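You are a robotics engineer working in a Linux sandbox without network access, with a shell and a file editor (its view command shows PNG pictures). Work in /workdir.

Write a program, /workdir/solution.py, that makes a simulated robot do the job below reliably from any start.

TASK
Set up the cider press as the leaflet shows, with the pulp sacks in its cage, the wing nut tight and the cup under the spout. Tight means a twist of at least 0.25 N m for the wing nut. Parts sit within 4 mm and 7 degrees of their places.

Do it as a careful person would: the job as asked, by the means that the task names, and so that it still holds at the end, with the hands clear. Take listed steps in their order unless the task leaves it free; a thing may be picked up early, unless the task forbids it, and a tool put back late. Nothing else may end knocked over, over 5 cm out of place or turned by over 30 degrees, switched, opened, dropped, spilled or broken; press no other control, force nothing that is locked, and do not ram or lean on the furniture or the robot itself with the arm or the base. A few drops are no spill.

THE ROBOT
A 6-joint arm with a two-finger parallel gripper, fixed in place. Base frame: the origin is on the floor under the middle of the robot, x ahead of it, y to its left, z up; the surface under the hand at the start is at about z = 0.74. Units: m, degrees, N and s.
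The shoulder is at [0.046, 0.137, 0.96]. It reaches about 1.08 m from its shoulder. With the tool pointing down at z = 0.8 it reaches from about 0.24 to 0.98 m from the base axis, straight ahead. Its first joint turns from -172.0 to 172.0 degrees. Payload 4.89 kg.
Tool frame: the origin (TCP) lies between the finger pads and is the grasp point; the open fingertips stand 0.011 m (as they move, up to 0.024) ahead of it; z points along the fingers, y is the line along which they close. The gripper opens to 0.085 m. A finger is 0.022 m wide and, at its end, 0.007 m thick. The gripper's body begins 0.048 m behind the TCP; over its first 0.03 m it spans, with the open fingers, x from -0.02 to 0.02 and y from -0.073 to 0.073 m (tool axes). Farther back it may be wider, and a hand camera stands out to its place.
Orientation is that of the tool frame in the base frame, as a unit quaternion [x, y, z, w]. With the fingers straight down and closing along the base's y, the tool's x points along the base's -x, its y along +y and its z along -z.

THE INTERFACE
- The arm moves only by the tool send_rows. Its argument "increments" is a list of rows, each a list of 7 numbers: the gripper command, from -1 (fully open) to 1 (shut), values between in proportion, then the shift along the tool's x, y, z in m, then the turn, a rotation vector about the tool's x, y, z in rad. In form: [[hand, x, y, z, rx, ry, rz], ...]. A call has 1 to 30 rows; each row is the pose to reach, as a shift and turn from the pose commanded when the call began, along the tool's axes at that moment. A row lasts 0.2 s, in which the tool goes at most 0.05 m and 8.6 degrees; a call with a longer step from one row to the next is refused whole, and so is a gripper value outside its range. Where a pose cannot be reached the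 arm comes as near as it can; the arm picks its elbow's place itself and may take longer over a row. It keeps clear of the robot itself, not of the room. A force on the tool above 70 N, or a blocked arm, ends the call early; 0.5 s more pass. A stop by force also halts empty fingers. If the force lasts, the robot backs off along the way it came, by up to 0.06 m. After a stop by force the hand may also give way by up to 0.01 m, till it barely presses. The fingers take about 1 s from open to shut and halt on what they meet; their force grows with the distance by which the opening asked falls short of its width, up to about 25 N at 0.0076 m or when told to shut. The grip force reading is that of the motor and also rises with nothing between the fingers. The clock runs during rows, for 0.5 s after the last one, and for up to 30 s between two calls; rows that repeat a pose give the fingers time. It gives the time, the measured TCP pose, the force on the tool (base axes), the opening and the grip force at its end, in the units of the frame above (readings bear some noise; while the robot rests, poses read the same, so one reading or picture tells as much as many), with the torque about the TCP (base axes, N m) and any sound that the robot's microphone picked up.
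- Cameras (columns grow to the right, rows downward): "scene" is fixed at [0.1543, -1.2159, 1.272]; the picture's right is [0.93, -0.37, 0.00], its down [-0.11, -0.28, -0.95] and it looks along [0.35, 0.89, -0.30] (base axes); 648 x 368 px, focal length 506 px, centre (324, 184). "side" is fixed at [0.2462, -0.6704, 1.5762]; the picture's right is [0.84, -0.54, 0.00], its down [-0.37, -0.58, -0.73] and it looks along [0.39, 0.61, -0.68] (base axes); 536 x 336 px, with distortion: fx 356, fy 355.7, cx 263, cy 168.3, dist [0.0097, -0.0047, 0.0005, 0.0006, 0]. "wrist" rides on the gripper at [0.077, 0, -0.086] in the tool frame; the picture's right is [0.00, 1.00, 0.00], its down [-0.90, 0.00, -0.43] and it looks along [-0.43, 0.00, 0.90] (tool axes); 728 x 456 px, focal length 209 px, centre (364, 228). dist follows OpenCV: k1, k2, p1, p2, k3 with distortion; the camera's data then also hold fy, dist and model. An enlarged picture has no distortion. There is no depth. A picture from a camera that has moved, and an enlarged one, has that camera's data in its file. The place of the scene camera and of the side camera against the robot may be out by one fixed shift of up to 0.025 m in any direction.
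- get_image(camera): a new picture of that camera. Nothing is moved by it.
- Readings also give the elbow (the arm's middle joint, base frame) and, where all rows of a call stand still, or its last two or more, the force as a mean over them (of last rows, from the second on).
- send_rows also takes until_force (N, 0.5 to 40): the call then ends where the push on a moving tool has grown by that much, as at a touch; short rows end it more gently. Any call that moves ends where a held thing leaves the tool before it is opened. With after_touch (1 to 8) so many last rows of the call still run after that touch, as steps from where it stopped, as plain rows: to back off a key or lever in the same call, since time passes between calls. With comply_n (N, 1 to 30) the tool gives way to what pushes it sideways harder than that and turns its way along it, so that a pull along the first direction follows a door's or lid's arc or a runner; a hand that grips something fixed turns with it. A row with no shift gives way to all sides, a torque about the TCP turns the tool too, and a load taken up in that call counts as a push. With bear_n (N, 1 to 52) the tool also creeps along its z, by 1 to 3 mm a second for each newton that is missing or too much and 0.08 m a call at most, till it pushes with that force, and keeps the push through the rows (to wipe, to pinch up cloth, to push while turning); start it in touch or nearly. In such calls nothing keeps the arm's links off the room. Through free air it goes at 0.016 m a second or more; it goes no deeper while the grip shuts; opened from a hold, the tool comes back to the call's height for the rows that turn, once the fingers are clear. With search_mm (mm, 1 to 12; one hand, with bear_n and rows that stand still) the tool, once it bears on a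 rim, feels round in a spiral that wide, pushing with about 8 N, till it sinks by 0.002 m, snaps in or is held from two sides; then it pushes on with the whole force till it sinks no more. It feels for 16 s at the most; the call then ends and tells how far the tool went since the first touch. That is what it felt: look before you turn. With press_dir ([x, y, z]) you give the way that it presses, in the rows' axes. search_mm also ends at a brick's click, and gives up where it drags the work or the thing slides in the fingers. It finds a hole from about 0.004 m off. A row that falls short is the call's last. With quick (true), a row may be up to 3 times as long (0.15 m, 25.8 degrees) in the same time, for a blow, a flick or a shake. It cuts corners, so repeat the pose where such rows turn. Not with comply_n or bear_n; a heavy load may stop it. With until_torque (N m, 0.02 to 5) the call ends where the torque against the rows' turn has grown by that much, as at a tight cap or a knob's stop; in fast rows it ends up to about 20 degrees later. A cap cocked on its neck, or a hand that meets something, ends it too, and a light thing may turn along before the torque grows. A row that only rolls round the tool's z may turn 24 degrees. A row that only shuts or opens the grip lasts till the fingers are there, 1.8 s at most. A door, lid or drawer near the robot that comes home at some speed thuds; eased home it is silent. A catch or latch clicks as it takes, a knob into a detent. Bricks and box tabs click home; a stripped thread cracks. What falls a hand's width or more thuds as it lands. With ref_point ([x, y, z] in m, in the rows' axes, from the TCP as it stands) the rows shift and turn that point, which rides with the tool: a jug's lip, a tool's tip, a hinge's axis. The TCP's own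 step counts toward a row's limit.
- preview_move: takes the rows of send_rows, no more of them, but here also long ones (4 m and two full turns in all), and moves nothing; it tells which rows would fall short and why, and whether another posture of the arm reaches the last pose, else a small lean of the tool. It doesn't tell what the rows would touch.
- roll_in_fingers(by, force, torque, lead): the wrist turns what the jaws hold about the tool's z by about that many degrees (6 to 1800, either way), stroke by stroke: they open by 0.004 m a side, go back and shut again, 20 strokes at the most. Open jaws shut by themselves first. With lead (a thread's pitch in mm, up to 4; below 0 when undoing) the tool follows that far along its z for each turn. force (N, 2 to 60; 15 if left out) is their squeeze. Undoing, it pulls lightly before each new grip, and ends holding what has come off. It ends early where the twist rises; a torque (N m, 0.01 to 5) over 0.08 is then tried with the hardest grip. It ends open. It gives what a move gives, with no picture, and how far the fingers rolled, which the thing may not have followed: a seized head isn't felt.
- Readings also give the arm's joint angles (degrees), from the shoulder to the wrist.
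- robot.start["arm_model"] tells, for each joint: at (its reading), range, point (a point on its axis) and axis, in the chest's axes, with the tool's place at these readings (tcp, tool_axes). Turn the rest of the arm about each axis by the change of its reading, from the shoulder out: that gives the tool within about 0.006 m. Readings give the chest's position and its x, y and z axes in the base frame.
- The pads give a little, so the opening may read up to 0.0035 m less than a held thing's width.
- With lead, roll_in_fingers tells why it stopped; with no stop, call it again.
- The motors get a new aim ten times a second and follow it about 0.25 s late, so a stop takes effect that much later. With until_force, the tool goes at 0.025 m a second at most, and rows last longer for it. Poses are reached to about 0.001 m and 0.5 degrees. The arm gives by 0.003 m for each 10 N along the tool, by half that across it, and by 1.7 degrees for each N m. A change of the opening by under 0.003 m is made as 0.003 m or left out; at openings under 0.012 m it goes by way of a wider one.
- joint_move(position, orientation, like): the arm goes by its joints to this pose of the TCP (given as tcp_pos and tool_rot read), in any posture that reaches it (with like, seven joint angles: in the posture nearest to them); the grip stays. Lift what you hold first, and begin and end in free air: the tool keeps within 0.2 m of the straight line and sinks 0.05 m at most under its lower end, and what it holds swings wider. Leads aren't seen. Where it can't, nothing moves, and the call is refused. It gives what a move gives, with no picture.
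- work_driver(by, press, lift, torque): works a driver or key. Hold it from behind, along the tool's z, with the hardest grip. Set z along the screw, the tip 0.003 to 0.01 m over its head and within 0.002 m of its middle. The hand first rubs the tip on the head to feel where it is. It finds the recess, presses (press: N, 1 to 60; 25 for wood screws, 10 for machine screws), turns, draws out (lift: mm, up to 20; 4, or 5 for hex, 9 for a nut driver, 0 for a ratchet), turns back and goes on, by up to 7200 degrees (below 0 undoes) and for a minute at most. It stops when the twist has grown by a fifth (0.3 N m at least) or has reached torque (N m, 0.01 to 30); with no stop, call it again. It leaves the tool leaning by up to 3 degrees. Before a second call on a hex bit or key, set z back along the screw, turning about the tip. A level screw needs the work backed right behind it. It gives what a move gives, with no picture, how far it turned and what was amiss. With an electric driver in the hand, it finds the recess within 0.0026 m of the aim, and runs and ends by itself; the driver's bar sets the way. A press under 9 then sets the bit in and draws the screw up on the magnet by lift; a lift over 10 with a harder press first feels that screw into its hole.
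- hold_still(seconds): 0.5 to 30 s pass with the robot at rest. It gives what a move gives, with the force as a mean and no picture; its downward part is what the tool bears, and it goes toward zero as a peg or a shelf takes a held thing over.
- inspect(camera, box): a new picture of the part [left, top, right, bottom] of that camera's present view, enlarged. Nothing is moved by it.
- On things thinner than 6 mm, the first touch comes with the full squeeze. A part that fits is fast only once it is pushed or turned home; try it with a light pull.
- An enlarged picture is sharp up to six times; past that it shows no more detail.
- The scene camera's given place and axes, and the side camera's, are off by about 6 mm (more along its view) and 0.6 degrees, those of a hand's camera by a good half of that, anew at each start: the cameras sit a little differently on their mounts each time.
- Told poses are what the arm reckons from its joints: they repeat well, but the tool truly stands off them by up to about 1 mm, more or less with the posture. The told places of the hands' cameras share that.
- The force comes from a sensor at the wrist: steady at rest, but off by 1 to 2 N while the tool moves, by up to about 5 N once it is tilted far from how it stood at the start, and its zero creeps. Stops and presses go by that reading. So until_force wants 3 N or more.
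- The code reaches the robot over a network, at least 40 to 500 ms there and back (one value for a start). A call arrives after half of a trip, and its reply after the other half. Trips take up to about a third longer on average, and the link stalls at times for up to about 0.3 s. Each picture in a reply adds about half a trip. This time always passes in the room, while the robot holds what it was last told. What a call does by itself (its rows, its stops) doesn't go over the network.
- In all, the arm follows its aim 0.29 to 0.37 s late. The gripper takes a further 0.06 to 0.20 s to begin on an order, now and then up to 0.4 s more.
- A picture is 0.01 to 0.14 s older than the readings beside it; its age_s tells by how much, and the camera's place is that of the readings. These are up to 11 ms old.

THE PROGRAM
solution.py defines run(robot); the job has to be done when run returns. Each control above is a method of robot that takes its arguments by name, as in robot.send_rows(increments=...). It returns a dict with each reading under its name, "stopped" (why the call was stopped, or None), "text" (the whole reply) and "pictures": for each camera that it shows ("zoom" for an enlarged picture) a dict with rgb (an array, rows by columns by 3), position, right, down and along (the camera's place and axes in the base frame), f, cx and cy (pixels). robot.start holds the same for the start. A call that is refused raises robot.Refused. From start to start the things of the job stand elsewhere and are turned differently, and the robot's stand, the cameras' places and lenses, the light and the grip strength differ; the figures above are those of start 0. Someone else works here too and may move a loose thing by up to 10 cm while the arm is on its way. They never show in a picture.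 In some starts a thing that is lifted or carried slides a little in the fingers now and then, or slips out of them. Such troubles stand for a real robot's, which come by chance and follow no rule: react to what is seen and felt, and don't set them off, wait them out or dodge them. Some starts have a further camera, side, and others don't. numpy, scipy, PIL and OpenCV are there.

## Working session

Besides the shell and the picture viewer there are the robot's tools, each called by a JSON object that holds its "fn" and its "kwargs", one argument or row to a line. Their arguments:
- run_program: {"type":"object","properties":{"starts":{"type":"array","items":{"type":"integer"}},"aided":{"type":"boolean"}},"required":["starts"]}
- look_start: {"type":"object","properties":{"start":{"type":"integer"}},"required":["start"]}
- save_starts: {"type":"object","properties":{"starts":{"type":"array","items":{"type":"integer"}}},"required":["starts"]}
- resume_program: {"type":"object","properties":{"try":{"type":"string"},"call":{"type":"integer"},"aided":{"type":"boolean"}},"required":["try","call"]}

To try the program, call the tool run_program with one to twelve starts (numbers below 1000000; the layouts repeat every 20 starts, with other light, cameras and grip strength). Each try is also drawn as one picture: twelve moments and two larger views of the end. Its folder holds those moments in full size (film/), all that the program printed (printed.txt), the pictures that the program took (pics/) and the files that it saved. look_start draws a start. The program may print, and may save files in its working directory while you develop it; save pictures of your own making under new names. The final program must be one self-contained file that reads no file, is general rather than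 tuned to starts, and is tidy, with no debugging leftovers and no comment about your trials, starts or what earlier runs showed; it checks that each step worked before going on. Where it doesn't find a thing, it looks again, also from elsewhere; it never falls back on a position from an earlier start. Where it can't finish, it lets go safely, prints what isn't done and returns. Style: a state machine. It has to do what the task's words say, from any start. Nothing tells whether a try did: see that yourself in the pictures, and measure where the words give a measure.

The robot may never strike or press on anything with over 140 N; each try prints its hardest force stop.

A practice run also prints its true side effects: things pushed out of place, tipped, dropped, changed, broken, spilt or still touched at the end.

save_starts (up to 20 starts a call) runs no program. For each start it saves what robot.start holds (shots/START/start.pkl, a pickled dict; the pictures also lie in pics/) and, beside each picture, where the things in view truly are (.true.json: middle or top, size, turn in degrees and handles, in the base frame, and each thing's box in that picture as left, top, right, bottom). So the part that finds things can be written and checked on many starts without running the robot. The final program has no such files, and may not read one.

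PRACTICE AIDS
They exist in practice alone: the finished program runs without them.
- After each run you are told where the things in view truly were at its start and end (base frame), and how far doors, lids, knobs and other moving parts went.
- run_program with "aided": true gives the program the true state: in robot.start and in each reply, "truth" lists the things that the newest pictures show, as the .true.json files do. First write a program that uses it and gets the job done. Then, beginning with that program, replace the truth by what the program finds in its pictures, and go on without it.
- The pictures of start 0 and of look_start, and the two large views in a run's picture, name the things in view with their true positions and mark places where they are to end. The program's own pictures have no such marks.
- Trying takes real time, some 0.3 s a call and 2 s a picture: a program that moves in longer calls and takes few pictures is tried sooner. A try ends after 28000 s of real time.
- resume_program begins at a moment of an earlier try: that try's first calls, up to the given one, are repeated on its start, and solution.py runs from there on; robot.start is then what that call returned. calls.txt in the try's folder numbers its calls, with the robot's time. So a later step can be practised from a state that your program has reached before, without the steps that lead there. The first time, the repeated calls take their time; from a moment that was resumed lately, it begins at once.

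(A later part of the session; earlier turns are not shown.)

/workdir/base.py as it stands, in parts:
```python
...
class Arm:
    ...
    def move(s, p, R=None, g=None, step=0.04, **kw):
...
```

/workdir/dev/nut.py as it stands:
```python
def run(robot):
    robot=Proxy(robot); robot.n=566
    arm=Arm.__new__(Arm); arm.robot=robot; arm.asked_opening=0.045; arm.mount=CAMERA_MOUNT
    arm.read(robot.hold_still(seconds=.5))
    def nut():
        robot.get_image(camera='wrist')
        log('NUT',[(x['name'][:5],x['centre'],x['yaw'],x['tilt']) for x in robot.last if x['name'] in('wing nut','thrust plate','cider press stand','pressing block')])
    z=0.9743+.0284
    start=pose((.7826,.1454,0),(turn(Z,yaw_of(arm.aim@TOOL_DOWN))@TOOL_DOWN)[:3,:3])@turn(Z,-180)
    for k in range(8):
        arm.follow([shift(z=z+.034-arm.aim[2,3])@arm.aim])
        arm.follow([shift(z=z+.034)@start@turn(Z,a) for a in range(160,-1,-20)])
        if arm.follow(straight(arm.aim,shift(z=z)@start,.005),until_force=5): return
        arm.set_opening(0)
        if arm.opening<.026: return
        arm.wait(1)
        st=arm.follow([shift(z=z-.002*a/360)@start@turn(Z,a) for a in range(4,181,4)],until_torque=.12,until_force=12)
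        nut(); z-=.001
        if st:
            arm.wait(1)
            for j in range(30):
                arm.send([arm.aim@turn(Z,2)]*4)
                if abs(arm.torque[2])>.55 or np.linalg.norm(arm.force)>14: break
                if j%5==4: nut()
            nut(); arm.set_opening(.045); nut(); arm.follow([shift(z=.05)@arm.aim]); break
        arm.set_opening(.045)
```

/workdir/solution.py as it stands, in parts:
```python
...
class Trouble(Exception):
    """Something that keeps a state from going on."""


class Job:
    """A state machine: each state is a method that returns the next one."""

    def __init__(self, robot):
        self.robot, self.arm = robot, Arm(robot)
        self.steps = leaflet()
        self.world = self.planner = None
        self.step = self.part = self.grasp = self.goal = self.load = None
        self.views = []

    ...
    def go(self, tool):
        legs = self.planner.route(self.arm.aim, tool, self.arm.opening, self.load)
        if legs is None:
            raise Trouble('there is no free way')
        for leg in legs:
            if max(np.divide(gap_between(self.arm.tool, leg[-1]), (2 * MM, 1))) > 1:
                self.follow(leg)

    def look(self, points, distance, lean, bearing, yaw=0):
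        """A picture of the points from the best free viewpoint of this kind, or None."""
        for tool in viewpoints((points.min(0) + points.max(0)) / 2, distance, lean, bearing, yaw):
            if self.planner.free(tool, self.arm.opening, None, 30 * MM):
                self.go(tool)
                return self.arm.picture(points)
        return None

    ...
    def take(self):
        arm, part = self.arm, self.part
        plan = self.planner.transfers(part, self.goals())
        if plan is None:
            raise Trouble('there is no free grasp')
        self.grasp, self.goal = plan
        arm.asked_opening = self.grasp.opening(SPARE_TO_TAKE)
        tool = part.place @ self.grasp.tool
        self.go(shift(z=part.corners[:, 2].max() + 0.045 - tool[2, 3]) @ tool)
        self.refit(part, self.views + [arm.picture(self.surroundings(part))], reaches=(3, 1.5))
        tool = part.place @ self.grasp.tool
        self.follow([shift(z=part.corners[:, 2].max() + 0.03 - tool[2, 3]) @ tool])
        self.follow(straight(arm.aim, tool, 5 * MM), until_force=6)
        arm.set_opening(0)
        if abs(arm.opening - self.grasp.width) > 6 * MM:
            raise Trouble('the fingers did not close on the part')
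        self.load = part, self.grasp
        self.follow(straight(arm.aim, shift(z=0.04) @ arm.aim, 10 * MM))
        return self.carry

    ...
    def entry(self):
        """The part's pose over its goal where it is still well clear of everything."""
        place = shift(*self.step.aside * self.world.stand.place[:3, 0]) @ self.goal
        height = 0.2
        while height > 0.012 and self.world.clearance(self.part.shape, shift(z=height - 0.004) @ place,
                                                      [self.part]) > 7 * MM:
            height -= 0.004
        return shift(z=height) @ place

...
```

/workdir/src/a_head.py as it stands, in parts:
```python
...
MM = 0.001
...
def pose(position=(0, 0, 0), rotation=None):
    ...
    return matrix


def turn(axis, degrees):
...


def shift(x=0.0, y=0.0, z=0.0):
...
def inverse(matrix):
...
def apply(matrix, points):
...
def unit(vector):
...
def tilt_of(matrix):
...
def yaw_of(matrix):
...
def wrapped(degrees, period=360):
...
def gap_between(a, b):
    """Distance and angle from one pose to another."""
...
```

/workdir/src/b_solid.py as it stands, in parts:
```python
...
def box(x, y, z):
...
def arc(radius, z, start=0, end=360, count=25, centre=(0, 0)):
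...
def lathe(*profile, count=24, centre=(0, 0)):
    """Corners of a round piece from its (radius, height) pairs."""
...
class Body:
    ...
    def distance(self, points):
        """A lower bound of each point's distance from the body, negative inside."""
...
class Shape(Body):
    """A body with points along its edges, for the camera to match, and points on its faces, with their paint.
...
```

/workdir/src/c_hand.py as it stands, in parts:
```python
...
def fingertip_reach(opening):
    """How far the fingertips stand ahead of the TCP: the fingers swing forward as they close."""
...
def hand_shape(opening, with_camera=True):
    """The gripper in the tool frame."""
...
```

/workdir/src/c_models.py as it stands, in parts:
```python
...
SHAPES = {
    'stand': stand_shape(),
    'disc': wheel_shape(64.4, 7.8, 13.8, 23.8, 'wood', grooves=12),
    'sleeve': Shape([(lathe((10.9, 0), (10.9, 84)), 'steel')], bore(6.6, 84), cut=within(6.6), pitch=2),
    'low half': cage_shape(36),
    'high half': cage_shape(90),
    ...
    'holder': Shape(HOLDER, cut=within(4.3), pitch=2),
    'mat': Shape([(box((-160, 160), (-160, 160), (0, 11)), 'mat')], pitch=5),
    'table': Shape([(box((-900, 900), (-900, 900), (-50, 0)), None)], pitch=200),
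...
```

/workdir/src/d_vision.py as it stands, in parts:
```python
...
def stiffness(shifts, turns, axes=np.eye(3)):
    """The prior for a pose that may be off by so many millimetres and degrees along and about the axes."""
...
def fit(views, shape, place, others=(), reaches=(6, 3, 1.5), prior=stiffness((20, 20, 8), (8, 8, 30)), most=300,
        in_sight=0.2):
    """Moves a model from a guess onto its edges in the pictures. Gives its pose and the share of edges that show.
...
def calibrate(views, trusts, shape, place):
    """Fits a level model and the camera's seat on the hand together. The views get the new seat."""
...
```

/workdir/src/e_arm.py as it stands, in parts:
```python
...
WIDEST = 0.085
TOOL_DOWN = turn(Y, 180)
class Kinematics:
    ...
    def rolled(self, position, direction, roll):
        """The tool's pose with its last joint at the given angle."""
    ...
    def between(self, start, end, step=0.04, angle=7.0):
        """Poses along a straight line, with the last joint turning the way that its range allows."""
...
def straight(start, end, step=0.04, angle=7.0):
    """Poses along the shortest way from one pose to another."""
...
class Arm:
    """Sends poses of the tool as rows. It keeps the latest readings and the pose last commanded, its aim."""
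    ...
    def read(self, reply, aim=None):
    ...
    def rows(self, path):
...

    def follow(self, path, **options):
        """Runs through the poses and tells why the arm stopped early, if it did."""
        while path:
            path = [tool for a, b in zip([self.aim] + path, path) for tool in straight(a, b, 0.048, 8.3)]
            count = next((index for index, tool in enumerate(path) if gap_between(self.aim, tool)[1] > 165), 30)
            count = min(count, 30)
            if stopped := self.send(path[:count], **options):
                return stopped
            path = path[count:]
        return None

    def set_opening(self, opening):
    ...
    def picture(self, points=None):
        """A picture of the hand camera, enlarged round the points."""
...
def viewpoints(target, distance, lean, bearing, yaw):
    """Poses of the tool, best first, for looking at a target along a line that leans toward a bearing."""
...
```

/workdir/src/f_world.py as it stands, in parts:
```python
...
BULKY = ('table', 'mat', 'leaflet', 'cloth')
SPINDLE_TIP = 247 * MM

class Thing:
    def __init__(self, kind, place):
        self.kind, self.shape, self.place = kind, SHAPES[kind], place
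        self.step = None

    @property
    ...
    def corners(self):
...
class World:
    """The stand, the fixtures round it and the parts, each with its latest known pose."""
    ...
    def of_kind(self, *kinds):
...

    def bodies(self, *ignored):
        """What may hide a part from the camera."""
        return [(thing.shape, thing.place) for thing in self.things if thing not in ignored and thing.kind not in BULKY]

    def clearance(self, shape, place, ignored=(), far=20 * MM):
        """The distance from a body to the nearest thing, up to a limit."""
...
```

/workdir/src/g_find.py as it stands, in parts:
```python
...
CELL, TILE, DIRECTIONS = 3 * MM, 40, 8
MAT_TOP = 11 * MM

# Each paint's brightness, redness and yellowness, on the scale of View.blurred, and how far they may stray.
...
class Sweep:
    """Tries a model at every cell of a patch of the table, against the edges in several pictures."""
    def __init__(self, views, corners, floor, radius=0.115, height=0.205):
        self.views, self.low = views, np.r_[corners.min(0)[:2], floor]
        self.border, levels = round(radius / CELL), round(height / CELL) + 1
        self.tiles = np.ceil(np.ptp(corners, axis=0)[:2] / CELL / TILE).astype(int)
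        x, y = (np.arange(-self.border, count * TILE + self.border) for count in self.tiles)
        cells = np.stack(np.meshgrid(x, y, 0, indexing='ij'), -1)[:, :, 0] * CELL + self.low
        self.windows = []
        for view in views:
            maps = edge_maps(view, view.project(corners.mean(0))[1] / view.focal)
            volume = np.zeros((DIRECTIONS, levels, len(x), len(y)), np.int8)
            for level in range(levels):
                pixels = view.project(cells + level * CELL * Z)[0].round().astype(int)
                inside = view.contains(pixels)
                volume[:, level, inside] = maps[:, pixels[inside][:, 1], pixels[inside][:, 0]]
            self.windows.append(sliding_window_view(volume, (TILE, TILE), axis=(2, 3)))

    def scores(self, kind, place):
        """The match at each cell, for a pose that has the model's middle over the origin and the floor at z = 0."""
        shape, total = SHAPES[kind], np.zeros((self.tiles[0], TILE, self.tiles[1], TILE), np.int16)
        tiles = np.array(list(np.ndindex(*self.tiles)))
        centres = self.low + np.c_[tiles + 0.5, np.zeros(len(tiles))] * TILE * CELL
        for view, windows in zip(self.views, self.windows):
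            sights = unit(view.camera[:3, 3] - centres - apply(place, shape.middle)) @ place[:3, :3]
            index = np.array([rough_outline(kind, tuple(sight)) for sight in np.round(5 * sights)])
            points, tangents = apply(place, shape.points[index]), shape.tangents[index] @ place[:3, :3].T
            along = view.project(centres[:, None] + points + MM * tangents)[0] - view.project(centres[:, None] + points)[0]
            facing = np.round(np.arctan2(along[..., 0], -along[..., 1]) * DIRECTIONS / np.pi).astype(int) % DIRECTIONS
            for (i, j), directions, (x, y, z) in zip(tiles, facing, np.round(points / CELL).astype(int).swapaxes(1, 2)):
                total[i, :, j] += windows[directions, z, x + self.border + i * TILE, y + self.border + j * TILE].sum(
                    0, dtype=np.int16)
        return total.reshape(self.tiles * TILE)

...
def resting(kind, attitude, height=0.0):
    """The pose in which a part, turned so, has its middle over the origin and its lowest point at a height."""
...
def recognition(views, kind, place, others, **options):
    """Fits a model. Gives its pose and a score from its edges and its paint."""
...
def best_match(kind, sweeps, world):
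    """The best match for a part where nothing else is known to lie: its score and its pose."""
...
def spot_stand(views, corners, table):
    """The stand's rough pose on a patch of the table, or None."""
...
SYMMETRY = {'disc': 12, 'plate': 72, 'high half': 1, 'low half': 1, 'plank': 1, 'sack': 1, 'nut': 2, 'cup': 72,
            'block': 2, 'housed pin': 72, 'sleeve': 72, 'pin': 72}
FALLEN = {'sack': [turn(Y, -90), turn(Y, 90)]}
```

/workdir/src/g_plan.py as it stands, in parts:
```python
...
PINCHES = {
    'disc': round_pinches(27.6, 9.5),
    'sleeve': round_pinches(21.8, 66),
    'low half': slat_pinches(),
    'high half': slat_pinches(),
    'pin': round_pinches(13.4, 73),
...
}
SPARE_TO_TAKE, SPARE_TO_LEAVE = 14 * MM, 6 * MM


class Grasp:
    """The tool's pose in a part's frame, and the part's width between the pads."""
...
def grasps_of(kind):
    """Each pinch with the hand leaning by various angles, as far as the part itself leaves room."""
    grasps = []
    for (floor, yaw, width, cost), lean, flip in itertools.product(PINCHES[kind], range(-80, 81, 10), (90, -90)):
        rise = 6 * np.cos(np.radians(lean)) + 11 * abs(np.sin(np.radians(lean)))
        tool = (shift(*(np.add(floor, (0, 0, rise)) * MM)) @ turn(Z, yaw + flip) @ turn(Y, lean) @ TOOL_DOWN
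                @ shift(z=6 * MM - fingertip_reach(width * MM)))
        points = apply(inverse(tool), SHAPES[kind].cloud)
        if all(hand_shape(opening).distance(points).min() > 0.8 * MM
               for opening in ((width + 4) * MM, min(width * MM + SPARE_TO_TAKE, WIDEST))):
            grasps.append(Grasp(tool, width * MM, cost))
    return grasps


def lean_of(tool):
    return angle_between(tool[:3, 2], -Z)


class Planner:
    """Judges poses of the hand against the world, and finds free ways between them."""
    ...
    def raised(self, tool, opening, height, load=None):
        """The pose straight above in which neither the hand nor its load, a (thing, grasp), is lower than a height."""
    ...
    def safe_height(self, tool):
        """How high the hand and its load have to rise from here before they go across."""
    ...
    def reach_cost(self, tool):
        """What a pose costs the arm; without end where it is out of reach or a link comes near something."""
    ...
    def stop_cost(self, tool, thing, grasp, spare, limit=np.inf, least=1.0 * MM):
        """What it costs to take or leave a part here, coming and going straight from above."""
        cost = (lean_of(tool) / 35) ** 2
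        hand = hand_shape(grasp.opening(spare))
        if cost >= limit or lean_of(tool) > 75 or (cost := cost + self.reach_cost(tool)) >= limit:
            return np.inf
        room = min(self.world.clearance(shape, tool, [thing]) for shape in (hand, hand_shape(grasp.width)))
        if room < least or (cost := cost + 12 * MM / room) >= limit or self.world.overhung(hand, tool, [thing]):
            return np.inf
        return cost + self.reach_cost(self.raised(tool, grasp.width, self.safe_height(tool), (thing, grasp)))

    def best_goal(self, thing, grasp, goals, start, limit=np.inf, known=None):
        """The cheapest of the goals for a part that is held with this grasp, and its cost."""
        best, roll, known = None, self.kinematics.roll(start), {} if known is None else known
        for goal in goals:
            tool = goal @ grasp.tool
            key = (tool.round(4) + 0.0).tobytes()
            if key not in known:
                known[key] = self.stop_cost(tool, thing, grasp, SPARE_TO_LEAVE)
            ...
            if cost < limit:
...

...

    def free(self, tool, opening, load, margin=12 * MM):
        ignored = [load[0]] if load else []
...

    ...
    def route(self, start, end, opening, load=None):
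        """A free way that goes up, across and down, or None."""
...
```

```bash
cd /workdir
python3 - <<'EOF'
s=open('src/c_models.py').read()
s=s.replace("""    'mat': Shape""","""    'peg': Shape([(lathe((5.5, 0), (5.5, 22)), 'steel')], pitch=1.5),
    'mat': Shape""")
open('src/c_models.py','w').write(s)
s=open('src/g_find.py').read()
s=s.replace("'sleeve': 72, 'pin': 72}","'sleeve': 72, 'pin': 72, 'peg': 72}")
s=s.replace("MAT_TOP = 11 * MM\n","")
open('src/g_find.py','w').write(s)
s=open('src/f_world.py').read()
s=s.replace("SPINDLE_TIP = 247 * MM","MAT_TOP, CAGE_TOP, SPINDLE_TIP = 11 * MM, 190 * MM, 247 * MM")
s=s.replace("""        self.step = None
""","""        self.step, self.tries = None, 0
""")
s=s.replace('''    def bodies(self''','''    def loose(self, *kinds):
        """The parts of these kinds, or of any, that have no seat yet."""
        return [thing for thing in self.of_kind(*kinds or PINCHES) if thing.step is None]

    def move_stand(self, place):
        change = place @ inverse(self.stand.place)
        for thing in self.things:
            if thing is self.stand or thing.step:
                thing.place = change @ thing.place

    def free_spots(self, part):
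        """Level places on the table or a mat with room round them, the roomiest first."""
        radius = np.hypot(*(part.shape.corners - part.shape.middle)[:, :2].T).max() + 8 * MM
        others = np.vstack([apply(thing.place, thing.shape.cloud) for thing in self.things
                            if thing is not part and thing.kind not in ('table', 'mat')])
        spots = []
        for x, y in itertools.product(np.arange(-0.3, 0.1, 0.02), np.arange(-0.4, 0.42, 0.02)):
            spot = apply(self.stand.place, (x, y, 0))
            outside = min((mat.shape.distance(apply(inverse(mat.place), [spot]) * (1, 1, 0) + (0, 0, MAT_TOP / 2))[0]
                           for mat in self.of_kind('mat')), default=1)
            inside = any(np.all(abs(apply(inverse(mat.place), spot)[:2]) < mat.shape.bounds[1, :2] - radius)
                         for mat in self.of_kind('mat'))
            room = np.hypot(*(others - spot)[:, :2].T).min() - radius
            if (inside or outside > radius) and room > 15 * MM and spot[0] > 0.42:
                spots.append((room, spot + inside * MAT_TOP * Z))
        chosen = []
        for _, spot in sorted(spots, key=lambda pair: -pair[0]):
            if all(np.linalg.norm(spot - other) > 0.12 for other in chosen):
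                chosen.append(spot)
        return chosen

    def bodies(self''')
open('src/f_world.py','w').write(s)

s=open('src/e_arm.py').read()
s=s.replace('''    def follow(self, path''','''    def reaches(self, path):
        """Whether the robot itself finds the poses within its reach."""
        path = path[::-1][::1 + len(path) // 30][::-1]
        return 'every row is in reach' in self.robot.preview_move(increments=self.rows(path))['text']

    def follow(self, path''')
open('src/e_arm.py','w').write(s)

s=open('src/g_plan.py').read()
s=s.replace('''SPARE_TO_TAKE, SPARE''','''# The same for parts that have fallen over, in the frame of each of their fallen attitudes.
FALLEN_PINCHES = {'sack': [[((-35, y, 24), 0, 70, 0) for y in (-28, 28)], [((35, y, -40), 0, 70, 0) for y in (-28, 28)]]}
SPARE_TO_TAKE, SPARE''')
a=s.index('    grasps = []\n'); b=s.index('def lean_of')
s=s[:a]+'''    grasps = []
    for attitude, pinches in zip([pose()] + FALLEN.get(kind, []), [PINCHES[kind]] + FALLEN_PINCHES.get(kind, [])):
        for (floor, yaw, width, cost), lean, flip in itertools.product(pinches, range(-80, 81, 10), (90, -90)):
            rise = 6 * np.cos(np.radians(lean)) + 11 * abs(np.sin(np.radians(lean)))
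            tool = (inverse(attitude) @ shift(*(np.add(floor, (0, 0, rise)) * MM)) @ turn(Z, yaw + flip)
                    @ turn(Y, lean) @ TOOL_DOWN @ shift(z=6 * MM - fingertip_reach(width * MM)))
            points = apply(inverse(tool), SHAPES[kind].cloud)
            if all(hand_shape(opening).distance(points).min() > 0.8 * MM
                   for opening in ((width + 4) * MM, min(width * MM + SPARE_TO_TAKE, WIDEST))):
                grasps.append(Grasp(tool, width * MM, cost))
    return grasps


'''+s[b:]
a=s.index('    def best_goal'); b=s.index('    def free(')
s=s[:a]+'''    def best_goal(self, thing, grasp, goals, start, limit=np.inf, known=None, least=1.0 * MM):
        """The cheapest of the goals for a part that is held with this grasp, and its cost."""
        best, roll, known = None, self.kinematics.roll(start), {} if known is None else known
        for goal in goals:
            tool = goal @ grasp.tool
            key = (tool.round(4) + 0.0).tobytes()
            if key not in known:
                known[key] = self.stop_cost(tool, thing, grasp, SPARE_TO_LEAVE, least=least)
            cost = known[key] + abs(self.kinematics.roll(tool) - roll) / 400
            if cost < limit:
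                best, limit = goal, cost
        return best, limit

    def transfer(self, thing, errand, banned=()):
        """The cheapest grasp that is free both where the part lies and at a goal of the errand, with that goal."""
        picks = []
        for grasp in grasps_of(thing.kind):
            tool = thing.place @ grasp.tool
            if grasp not in banned and abs(tool[2, 1]) < 0.45 and lean_of(tool) < STEEPEST:
                goals = errand.goals(self, grasp)
                least_lean = min((lean_of(goal @ grasp.tool) for goal in goals), default=180)
                if least_lean < STEEPEST:
                    picks.append((grasp.cost + (lean_of(tool) / 35) ** 2 + (least_lean / 35) ** 2, grasp, tool, goals))
        best, limit, first_bound, known = None, np.inf, 0, {}
        for bound, grasp, tool, goals in sorted(picks, key=lambda pick: pick[0]):
            if bound + 1.2 >= limit or best and bound > first_bound + 1.5:
                break
            cost = grasp.cost + self.stop_cost(tool, thing, grasp, SPARE_TO_TAKE, limit - grasp.cost - 0.6, 2 * MM)
            if cost < limit:
                goal, rest = self.best_goal(thing, grasp, goals, tool, limit - cost, known)
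                if goal is not None:
                    first_bound = first_bound if best else bound
                    best, limit = (grasp, goal), cost + rest
        return best

'''+s[b:]
s=s.replace("lean_of(tool) > 75","lean_of(tool) > STEEPEST").replace("= 14 * MM, 6 * MM\n","= 14 * MM, 6 * MM\nSTEEPEST = 75\n")
open('src/g_plan.py','w').write(s)
EOF
cat > src/h_steps.py <<'EOF'


# ---------------------------------------------------------------------------------------------------------------
# Errands: the leaflet's steps, and putting a part aside
# ---------------------------------------------------------------------------------------------------------------

class Errand:
    """Where a part is to be let go, and how."""

    aside = 0.0
    lands_by_touch = True

    def goals(self, planner, grasp):
        raise NotImplementedError

    def landing(self, world, goal):
        """Where the part should be once it is let go."""
        return goal

    def retreat(self, tool):
        return [shift(z=0.03) @ tool]


class Step(Errand):
    """A part and its seat in the stand's frame. It sits equally well in so many turns about its own axis.

    aside: how far from the seat, along the stand's x, it comes down before it is moved in.
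    """

    def __init__(self, name, kind, position, yaw=0, turns=1, aside=0):
        self.name, self.kind, self.turns, self.aside = name, kind, turns, aside * MM
        self.seat = shift(*np.multiply(position, MM)) @ turn(Z, yaw)
        self.troubles = 0

    def seats(self, world):
        return [world.stand.place @ self.seat @ turn(Z, 360 * index / self.turns) for index in range(self.turns)]

    def goals(self, planner, grasp):
        return self.seats(planner.world)

    def miss(self, world, part):
        """How far a part is from the seat, as a share of what is allowed."""
        seat = self.seats(world)[0]
        yaw = wrapped(yaw_of(inverse(seat) @ part.place), 360 / self.turns) * (self.kind not in ROUND)
        return max(np.linalg.norm(part.middle - apply(seat, part.shape.middle)) / (4 * MM),
                   np.hypot(yaw, tilt_of(part.place)) / 7)


class PinStep(Step):
    """A pin goes where the cage's upper eye really is."""

    def goals(self, planner, grasp):
        seats = self.seats(planner.world)
        eyes = apply(planner.world.of_kind('high half')[0].place, np.array([(0, -86.8, 90), (0, 86.8, 90)]) * MM)
        offset = min(eyes - seats[0][:3, 3], key=np.linalg.norm)
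        return [shift(*offset[:2]) @ seat for seat in seats]


class SackStep(Step):
    """The fingers do not fit into the cage beside a sack, so it is let go with them just over the rim.

    The spindle leaves only an off-centre pinch. The sack's far end sinks as the grip fades, so that end starts high.
    """

    lands_by_touch = False

    def goals(self, planner, grasp):
        side, middle = np.sign(grasp.tool[1, 3]), SHAPES['sack'].middle
        goal = (self.seats(planner.world)[0] @ shift(-1.5 * MM, -side * MM) @ shift(*middle) @ turn(X, -10 * side)
                @ shift(*-middle))
        lowest = apply(goal @ grasp.tool, hand_shape(grasp.width).corners)[:, 2].min()
        return [shift(z=planner.world.table + CAGE_TOP + 2 * MM - lowest) @ goal]

    def landing(self, world, goal):
        return self.seats(world)[0]


class Parking(Errand):
    """Sets a part upright on a free spot. A wide one may be let go tilted, where it falls back on its base."""

    FLATTEST_HAND = 66

    def __init__(self, world, part):
        self.kind, self.spots = part.kind, world.free_spots(part)[:4]

    def goals(self, planner, grasp):
        direction = grasp.tool[:3, 2]
        tilt = max(0.0, lean_of(grasp.tool) - self.FLATTEST_HAND)
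        if tilt > SAFE_TILTS.get(self.kind, 3):
            return []
        rest = resting(self.kind, turn(np.cross(Z, direction), tilt))
        goals = [shift(*spot) @ turn(Z, yaw) @ rest for spot in self.spots for yaw in range(0, 360, 30)]
        return [goal for goal in goals if tilt == 0 or planner.reach_cost(self.retreat(goal @ grasp.tool)[0]) < np.inf]

    def landing(self, world, goal):
        shape = SHAPES[self.kind]
        return (shift(*apply(goal, shape.middle)[:2], apply(goal, shape.corners)[:, 2].min())
                @ resting(self.kind, turn(Z, yaw_of(goal))))

    def retreat(self, tool):
        if abs(tool[2, 1]) < 0.5:
            return super().retreat(tool)
        drawn_out = shift(*-0.06 * unit(tool[:3, 2] * (1, 1, 0))) @ tool
        return [drawn_out, shift(z=0.03) @ drawn_out]


ROUND = ('sleeve', 'pin', 'plate', 'nut', 'cup')
SAFE_TILTS = {'sack': 28}
NUT_SEAT, NUT_PITCH = 230 * MM, 2 * MM


def leaflet():
    return [Step('drain disc', 'disc', (0, 0, 90), turns=12),
            Step('spindle sleeve', 'sleeve', (0, 0, 114), turns=12),
            Step('low-eyed cage half', 'low half', (0, 0, 90), aside=3),
            Step('high-eyed cage half', 'high half', (0, 0, 90), 180, aside=-2),
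            PinStep('left cage pin', 'pin', (0, 86.8, 112), turns=12),
            PinStep('right cage pin', 'pin', (0, -86.8, 112), turns=12),
            SackStep('far pulp sack', 'sack', (0, 0, 98)),
            SackStep('near pulp sack', 'sack', (0, 0, 98), 180),
            Step('far plank', 'plank', (0, 0, 168)),
            Step('near plank', 'plank', (0, 0, 168), 180),
            Step('left block', 'block', (0, 26.4, 182), turns=2),
            Step('right block', 'block', (0, -26.4, 182), turns=2),
            Step('thrust plate', 'plate', (0, 0, 208), turns=12),
            Step('wing nut', 'nut', (0, 0, 240), turns=12),
            Step('cup', 'cup', (-129.4, 0, 15), turns=12, aside=-25)]
EOF
cat > src/z_main.py <<'EOF'


# ---------------------------------------------------------------------------------------------------------------
# The job
# ---------------------------------------------------------------------------------------------------------------

FAINT, CLEAR = 0.14, 0.18
TIGHT = 0.42
MOST_TROUBLES = 8


class Trouble(Exception):
    """Something that keeps a state from going on."""


class Job:
    """A state machine: each state is a method that returns the next one."""

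    def __init__(self, robot):
        self.robot, self.arm = robot, Arm(robot)
        self.steps = leaflet()
        self.world = self.planner = None
        self.step = self.steps[0]
        self.errand = self.part = self.grasp = self.goal = self.load = None
        self.views, self.banned, self.flaws = [], [], []
        self.strokes = 0
        self.nut_tight = False

    def run(self):
        state = self.find_stand
        while state:
            state = self.attempt(state)

    def attempt(self, state):
        try:
            return state()
        except (Trouble, self.robot.Refused) as trouble:
            print(f'{self.step.name}: {trouble}')
            self.step.troubles += 1
            if state == self.give_up:
                return self.report
            return self.recover if self.world and self.step.troubles < MOST_TROUBLES else self.give_up

    # Moving

    def feel(self, path, **options):
        """Moves, and tells whether a touch ended the move."""
        stopped = self.arm.follow(path, **options)
        if self.load and (self.arm.opening < self.grasp.width / 2 or 'left the tool' in (stopped or '')):
            self.part.place, self.load = self.arm.tool @ inverse(self.grasp.tool), None
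            raise Trouble('the part has slipped out of the fingers')
        if not stopped and gap_between(self.arm.tool, path[-1])[0] > 8 * MM:
            raise Trouble('a pose is out of reach')
        return bool(stopped)

    def follow(self, path, **options):
        if self.feel(path, **options):
            raise Trouble('the hand has met something')

    def go(self, tool):
        """Goes up, across and down to a pose; the way down among the things is felt."""
        legs = self.planner.route(self.arm.aim, tool, self.arm.opening, self.load)
        if legs is None or not self.arm.reaches(sum(legs, [])):
            return False
        clear = self.planner.raised(tool, self.arm.opening, self.planner.safe_height(tool), self.load)
        for leg, options in ((legs[0], {}), (legs[1], {}), ([clear], {}), ([tool], {'until_force': 6})):
            if max(np.divide(gap_between(self.arm.tool, leg[-1]), (2 * MM, 1))) > 1:
                self.follow(leg, **options)
        return True

    # Looking

    def look(self, points, distance, lean, bearing, yaw=0):
        """A picture of the points from the best free viewpoint of this kind, or None."""
        for tool in viewpoints((points.min(0) + points.max(0)) / 2, distance, lean, bearing, yaw):
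            if self.planner.free(tool, self.arm.opening, None, 30 * MM) and self.go(tool):
                return self.arm.picture(points)
        return None

    def looks(self, points, distance, angles, count):
        """Pictures from the first so many of the viewpoints that can be reached."""
        views = list(itertools.islice(filter(None, (self.look(points, distance, *kind) for kind in angles)), count))
        if len(views) < 2:
            raise Trouble('there is no free viewpoint')
        return views

    def look_closely(self, thing):
        side = (1 if self.arm.tool[1, 3] < thing.middle[1] else -1) * (-1) ** thing.tries
        angles = [(24, 65 * side), (24, -65 * side), (30, 0), (15, 120 * side), (15, -120 * side), (0, 0)]
        return self.looks(surroundings(thing), 0.27, angles, 2 + (thing.tries > 0))

    def look_over(self, patch):
        swing = 25 * wrapped(self.step.troubles, 3)
        angles = [(18, 80 + swing, -90), (25, swing, -90), (18, swing - 80, -90), (10, 180, -90), (20, 45), (20, -45)]
        return self.looks(patch + 0.02 * Z, 0.9 * np.ptp(patch, axis=0).max(), angles, 3)

    def confirm(self, thing, views, least=CLEAR, **options):
        """Fits a thing anew where it is thought to be, and tells whether it is there."""
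        place, score = recognition(views, thing.kind, thing.place, self.world.bodies(thing), **options)
        if score >= least:
            thing.place = place
        return score >= least

    def renew(self, sweeps):
        """Forgets the loose parts that are no longer where they were, and looks for all that are missing."""
        world = self.world
        for sweep, thing in itertools.product(sweeps, world.loose()):
            if thing in world.things and sweep.covers(thing.middle) and not self.confirm(thing, sweep.views, FAINT):
                world.things.remove(thing)
        for kind in SYMMETRY:
            kinds = ('holder', 'pin') if kind == 'housed pin' else (kind,)
            wanted = max(1, sum(step.kind == kinds[-1] for step in self.steps))
            while max(len(world.of_kind(each)) for each in kinds) < wanted:
                score, place = best_match(kind, sweeps, world)
                if score < FAINT:
                    break
                world.things += [Thing(each, place) for each in kinds]

    def measure_hold(self):
        """Finds how the part really sits in the fingers, and tells whether it could be made out."""
        part = self.part
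        part.place = self.arm.tool @ inverse(self.grasp.tool)
        view = self.arm.picture(surroundings(part, 10 * MM))
        expected, axes = view.tool @ inverse(self.grasp.tool), view.tool[:3, :3]
        loosely = recognition([view], part.kind, expected, (), reaches=(12, 8, 4, 2, 1),
                              prior=stiffness((10, 0.7, 10), (2, 10, 4), axes))
        closely = recognition([view], part.kind, expected, (), reaches=(4, 2, 1),
                              prior=stiffness((0.8, 0.5, 0.8), (2, 1.5, 3), axes))
        place, score = loosely if loosely[1] > 1.15 * closely[1] else closely
        if score >= FAINT:
            part.place, self.grasp = place, Grasp(inverse(place) @ view.tool, self.grasp.width)
            self.load = part, self.grasp
        return score >= FAINT

    def stand_in_place(self):
        stand = self.world.stand
        view = self.arm.picture(surroundings(stand, 0))
        place, support = fit([view], stand.shape, stand.place, self.world.bodies(stand), reaches=(6, 3, 1.5),
                             prior=stiffness((5, 5, 0.5), (0.2, 0.2, 3)))
        return support > 0.1 and gap_between(place, stand.place)[0] < 4 * MM

    # States: finding things

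    def find_stand(self):
        """Finds the stand, and with it the camera's true seat on the hand."""
        arm, table = self.arm, 0.74
        self.follow([shift(z=max(0.0, 1.2 - arm.tool[2, 3])) @ arm.tool])
        for x, y in ((0.68, 0.07), (0.62, -0.15), (0.62, 0.3)):
            self.follow(arm.kinematics.between(arm.tool, shift(x, y, 1.22) @ TOOL_DOWN))
            stand = spot_stand([arm.picture()], box((0.4, 1), (y - 0.45, y + 0.45), (table,)), table)
            if stand is not None:
                break
        else:
            raise Trouble('the stand is not to be seen')
        self.world = World(stand)
        self.planner = Planner(self.world, arm.kinematics)
        points = apply(stand, box((-0.17, 0.11), (-0.11, 0.11), (0, 0.25)))
        views = self.looks(points, 0.35, ((35, 80, 90), (38, 0, 0), (30, -70, -90), (20, 40, 0), (20, -40, 0)), 3)
        trusts = [0.05] * len(views)
        stand, arm.mount, _ = calibrate(views, trusts, SHAPES['stand'], stand)
        for roll in (-135, -45, 45, 135):
            if self.go(arm.kinematics.rolled(apply(stand, (0, 0, SPINDLE_TIP + 0.04)), -Z, roll)):
                views.append(arm.picture(points))
                trusts.append(0.4)
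        stand, arm.mount, support = calibrate(views, trusts, SHAPES['stand'], stand)
        self.world = World(stand)
        self.planner = Planner(self.world, arm.kinematics)
        if support < 0.15:
            raise Trouble('the stand does not match its model')
        return self.survey

    def survey(self):
        """Looks over the mats on both sides of the stand."""
        world, sweeps = self.world, []
        for side, behind in ((-1, 'leaflet'), (1, 'cloth')):
            middle = world.stand.place @ shift(-0.02, 0.29 * side)
            patch = apply(middle, box((-0.33, 0.23), (-0.22, 0.22), (0,)))
            sweeps.append(Sweep(self.look_over(patch), patch, world.table))
            if not world.of_kind(behind):
                mat, _ = fit(sweeps[-1].views, SHAPES['mat'], middle, reaches=(25, 12, 5, 2),
                             prior=stiffness((30, 30, 0.01), (0.05, 0.05, 5)))
                world.things += [Thing('mat', mat), Thing(behind, mat)]
        self.renew(sweeps)
        return self.next_step

    def search(self):
        """Looks for a part round the place where it was last known, and then on the whole table."""
        if self.part in self.world.things:
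            self.world.things.remove(self.part)
        known = len(self.world.loose())
        patch = box((-0.2, 0.2), (-0.18, 0.18), (0,)) + np.r_[self.part.middle[:2], self.world.table]
        self.renew([Sweep(self.look_over(patch), patch, self.world.table)])
        return self.next_step if len(self.world.loose()) > known else self.survey

    def next_step(self):
        done = {thing.step for thing in self.world.things}
        if self.world.of_kind('nut') and not self.world.loose('nut') and not self.nut_tight:
            return self.tighten
        waiting = [step for step in self.steps if step not in done]
        if not waiting:
            return self.withdraw
        self.step = self.errand = waiting[0]
        parts = self.world.loose(self.step.kind)
        if not parts:
            self.step.troubles += 1
            return self.survey if self.step.troubles < MOST_TROUBLES else self.give_up
        self.part = min(parts, key=lambda part: (self.step.miss(self.world, part) > 10, part.tries,
                                                 round(tilt_of(part.place) / 45)))
        return self.locate

    def locate(self):
        self.arm.asked_opening = WIDEST
        self.views = self.look_closely(self.part)
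        self.banned = []
        return self.plan if self.confirm(self.part, self.views) else self.search

    # States: moving a part

    def plan(self):
        """Chooses a grasp. A part that none can seat is set down afresh, or its nearest neighbour makes room."""
        part, world = self.part, self.world
        choice = self.planner.transfer(part, self.errand, self.banned)
        if choice is None and self.errand is self.step:
            self.errand = Parking(world, part)
            choice = self.planner.transfer(part, self.errand, self.banned)
        if choice is None:
            part.tries += 1
            raise Trouble('there is no free grasp')
        self.grasp, self.goal = choice
        return self.take

    def take(self):
        arm, part = self.arm, self.part
        arm.asked_opening = self.grasp.opening(SPARE_TO_TAKE)
        tool = part.place @ self.grasp.tool
        if not self.go(shift(z=part.corners[:, 2].max() + 0.05 - tool[2, 3]) @ tool):
            self.banned.append(self.grasp)
            return self.plan
        view, before = arm.picture(surroundings(part)), part.place
        still_there = self.confirm(part, [view], FAINT, prior=stiffness((5, 5, 0.7), (1, 1, 5), before[:3, :3]))
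        if not still_there or np.linalg.norm(part.middle - apply(before, part.shape.middle)) > 4 * MM:
            raise Trouble('the part has been moved')
        part.place = before
        self.confirm(part, self.views + [view], FAINT, reaches=(3, 1.5))
        tool = part.place @ self.grasp.tool
        self.follow([shift(z=arm.aim[2, 3] - 0.015 - tool[2, 3]) @ tool])
        self.follow(straight(arm.aim, tool, 3 * MM), until_force=5)
        arm.set_opening(0)
        if abs(arm.opening - self.grasp.width) > 6 * MM:
            raise Trouble('the fingers have not closed on the part')
        self.load = part, self.grasp
        self.follow(straight(arm.aim, shift(z=0.04) @ tool, 5 * MM), until_force=12)
        if not self.measure_hold():
            self.feel(straight(arm.aim, tool, 3 * MM), until_force=4)
            self.load = None
            raise Trouble('the part sits oddly in the fingers')
        return self.carry

    def entry(self):
        """The part's pose over its goal where it is still well clear of everything."""
        place = shift(*self.errand.aside * self.world.stand.place[:3, 0]) @ self.goal
        height = 0.2
        while height > 0.02 and self.world.clearance(self.part.shape, shift(z=height - 0.004) @ place,
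                                                     [self.part]) > 8 * MM:
            height -= 0.004
        return shift(z=height) @ place

    def choose_goal(self):
        """Takes the goal nearest to the one planned that is still free for the part as it is held now."""
        goals = self.errand.goals(self.planner, self.grasp)
        for goal in sorted(goals, key=lambda goal: np.dot(gap_between(goal, self.goal), (1000, 1))):
            if self.planner.stop_cost(goal @ self.grasp.tool, self.part, self.grasp, SPARE_TO_LEAVE, least=0.1 * MM) < np.inf:
                self.goal = goal
                return
        raise Trouble('the hand has no room to set the part down')

    def carry(self):
        self.choose_goal()
        if not self.go(self.entry() @ self.grasp.tool):
            raise Trouble('there is no free way')
        if not self.measure_hold():
            raise Trouble('the part sits oddly in the fingers')
        if self.errand is self.step and not self.stand_in_place():
            raise Trouble('the stand has been moved')
        return self.set_down

    def lower(self, tool):
        """Feels straight down to a pose, slowly at first and at last, and tells how far above it the tool stops."""
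        start, height = self.arm.aim, self.arm.aim[2, 3] - tool[2, 3]
        path = []
        while height > 0:
            gentle = height < 24 * MM or len(path) < 14
            height = max(0.0, height - (1.2 if gentle else 5) * MM)
            path.append(shift(z=height) @ tool)
        self.feel(path or [start], until_force=4)
        return self.arm.tool[2, 3] - tool[2, 3]

    def ease_in(self, tool, slack):
        """Lowers the part, and where it catches on an edge, feels round for the way on. Gives the shift it took."""
        centre, lowest = np.zeros(3), np.inf
        ring = [np.zeros(3)] + list(arc(1.3 * MM, 0, 0, 300, 6)) + list(arc(2.6 * MM, 0, 20, 340, 9))
        offsets = list(ring)
        while offsets:
            offset = centre + offsets.pop(0)
            target = shift(*offset) @ tool
            self.feel([shift(z=self.arm.aim[2, 3] - tool[2, 3]) @ target], until_force=8)
            height = self.lower(target)
            if height < slack:
                return shift(*offset)
            if height < lowest - 3 * MM:
                centre, lowest, offsets = offset, height, ring[1:]
            self.feel([shift(z=2.5 * MM) @ self.arm.aim])
        raise Trouble('the part catches on its way down')

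    def set_down(self):
        arm, errand = self.arm, self.errand
        self.choose_goal()
        self.follow([self.entry() @ self.grasp.tool], until_force=6)
        tool = self.goal @ self.grasp.tool
        if errand.aside:
            over = shift(z=2.5 * MM) @ tool
            self.ease_in(shift(*errand.aside * self.world.stand.place[:3, 0]) @ over, 1.5 * MM)
            self.feel(straight(arm.aim, over, 1.5 * MM), until_force=4)
        if errand.lands_by_touch:
            self.ease_in(shift(z=-3 * MM) @ tool, 6 * MM)
        else:
            self.ease_in(tool, 2 * MM)
        self.part.place, self.load = errand.landing(self.world, self.goal), None
        arm.set_opening(self.grasp.opening(SPARE_TO_LEAVE))
        self.follow(errand.retreat(arm.aim))
        return self.check if errand is self.step else self.next_step

    def check(self):
        """Looks whether the part sits in its seat; one that does not is taken and set down again."""
        part, step = self.part, self.step
        self.arm.asked_opening = WIDEST
        self.views = self.look_closely(part)
        if not self.confirm(part, self.views, FAINT, reaches=(8, 4, 2, 1)):
            return self.search
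        miss = step.miss(self.world, part)
        if miss > 0.65 + 0.15 * part.tries and part.tries < 3 and self.planner.transfer(part, step):
            part.tries += 1
            return self.plan
        if miss > 1:
            self.flaws.append(f'the {step.name} is off its seat')
        part.step = step
        return self.next_step

    # States: the nut

    def tighten(self):
        """One stroke: takes the nut's hub between its wings and turns it as far as the wrist goes, or till it bears."""
        arm, kinematics, nut = self.arm, self.arm.kinematics, self.world.of_kind('nut')[0]
        self.strokes += 1
        if self.strokes > 24:
            return self.give_up
        grip = shift(z=5 * MM + fingertip_reach(31.6 * MM)) @ turn(Z, 90) @ TOOL_DOWN

        def start():
            level = shift(*nut.place[:3, 3]) @ turn(Z, yaw_of(nut.place)) @ grip
            return kinematics.rolled(level[:3, 3], -Z, wrapped(kinematics.roll(level) + 65, 180) - 65)

        arm.asked_opening, hover = 46 * MM, shift(z=36 * MM) @ start()
        if gap_between(arm.aim, hover)[0] < 10 * MM:
            self.follow(kinematics.between(arm.aim, hover))
        elif not self.go(hover):
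            raise Trouble('there is no free way')
        if not self.confirm(nut, [arm.picture(surroundings(nut, 10 * MM))], FAINT, reaches=(6, 3, 1.5),
                            prior=stiffness((0.3, 0.3, 0.7), (0.3, 0.3, 10))):
            raise Trouble('the nut is not as it was left')
        tool = start()
        self.follow(kinematics.between(arm.aim, shift(z=34 * MM) @ tool))
        self.follow(straight(arm.aim, tool, 4 * MM), until_force=5)
        idle = arm.torque[2]
        arm.set_opening(0)
        if abs(arm.opening - 31 * MM) > 5 * MM:
            raise Trouble('the fingers have not closed on the nut')
        tool, room = shift(*(arm.tool - tool)[:2, 3]) @ tool, 160 - kinematics.roll(tool)
        path = [shift(z=-NUT_PITCH * angle / 360) @ tool @ turn(Z, angle) for angle in np.arange(5, room, 5)]
        if self.feel(path, until_torque=0.12, until_force=12):
            twists = [0.0]
            while min(twists[-2:]) < TIGHT and kinematics.roll(arm.aim) < 168 and len(twists) < 20:
                self.feel([arm.aim @ turn(Z, 3 if twists[-1] < TIGHT else 0)] * 4)
                twists.append(arm.torque[2] - idle)
                if np.linalg.norm(arm.force) > 15:
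                    break
            self.nut_tight = min(twists[-2:]) >= TIGHT
        turned = kinematics.roll(arm.tool) - kinematics.roll(tool)
        nut.place = (shift(*arm.tool[:2, 3], nut.place[2, 3] - NUT_PITCH * turned / 360)
                     @ turn(Z, yaw_of(nut.place) - turned))
        arm.set_opening(46 * MM)
        self.follow([shift(z=36 * MM) @ arm.aim])
        if self.nut_tight and nut.place[2, 3] > self.world.table + NUT_SEAT + 4 * MM:
            self.flaws.append('the wing nut binds above its seat')
        return self.next_step

    # States: trouble, and the end

    def recover(self):
        """Backs out upward. A part still held is put aside; then the stand is looked at again."""
        arm = self.arm
        if not self.load:
            arm.set_opening(min(max(arm.opening + 8 * MM, arm.asked_opening), WIDEST))
        self.feel([self.planner.raised(arm.aim, arm.opening, self.planner.safe_height(arm.aim), self.load)],
                  until_force=15)
        if self.load:
            self.errand = Parking(self.world, self.part)
            self.goal = self.part.place
            return self.carry
        return self.recheck_stand

    def recheck_stand(self):
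        stand = self.world.stand
        self.arm.asked_opening = WIDEST
        views = self.looks(surroundings(stand, 0), 0.35, ((30, 70), (30, -70), (35, 0), (10, 0)), 2)
        level = stiffness((10, 10, 0.3), (0.05, 0.05, 10))
        place, support = fit(views, stand.shape, stand.place, self.world.bodies(stand), prior=level)
        if support < 0.15:
            place = spot_stand(views, box((-0.15, 0.15), (-0.15, 0.15), (0,)) + stand.middle, self.world.table)
            if place is None:
                raise Trouble('the stand is not to be seen')
        if max(np.divide(gap_between(place, stand.place), (1.5 * MM, 1))) > 1:
            self.world.move_stand(place)
        return self.next_step

    def withdraw(self):
        self.arm.asked_opening = WIDEST
        self.follow([self.planner.raised(self.arm.aim, WIDEST, self.world.table + 0.3)])
        return self.report

    def give_up(self):
        """Sets down whatever is held, as gently as it can, and lifts the hand clear."""
        arm = self.arm
        if self.load:
            self.load = None
            arm.follow(straight(arm.aim, shift(z=self.world.table - arm.aim[2, 3]) @ arm.aim, 3 * MM), until_force=4)
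        arm.set_opening(min(arm.opening + 10 * MM, WIDEST))
        arm.follow([shift(z=0.12) @ arm.aim], until_force=10)
        return self.report

    def report(self):
        done = {thing.step for thing in self.world.things} if self.world else set()
        undone = [f'the {step.name} is not in place' for step in self.steps if step not in done] + self.flaws
        undone += [] if self.nut_tight else ['the wing nut is not tight']
        print('Not done: ' + '; '.join(undone) if undone else 'The press is set up.')


def surroundings(thing, margin=25 * MM):
    return np.vstack([thing.corners + offset for offset in margin * np.vstack([np.eye(3), -np.eye(3)])])


def run(robot):
    Job(robot).run()
EOF
python3 - <<'EOF'
s=open('/workdir/src/g_find.py').read()
s=s.replace('''    def scores(self''','''    def covers(self, point):
        return np.all((point[:2] > self.low[:2]) & (point[:2] < self.high[:2]))

    def scores(self''').replace("self.views, self.low = views, np.r_[corners.min(0)[:2], floor]","self.views, self.low, self.high = views, np.r_[corners.min(0)[:2], floor], corners.max(0)")
open('/workdir/src/g_find.py','w').write(s)
EOF
ls runs/015_start1 | head -20; head -c 600 runs/015_start1/*.json 2>/dev/null
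```

```text
calls.txt
film
film.png
log.txt
pics
printed.txt
solution.py
```

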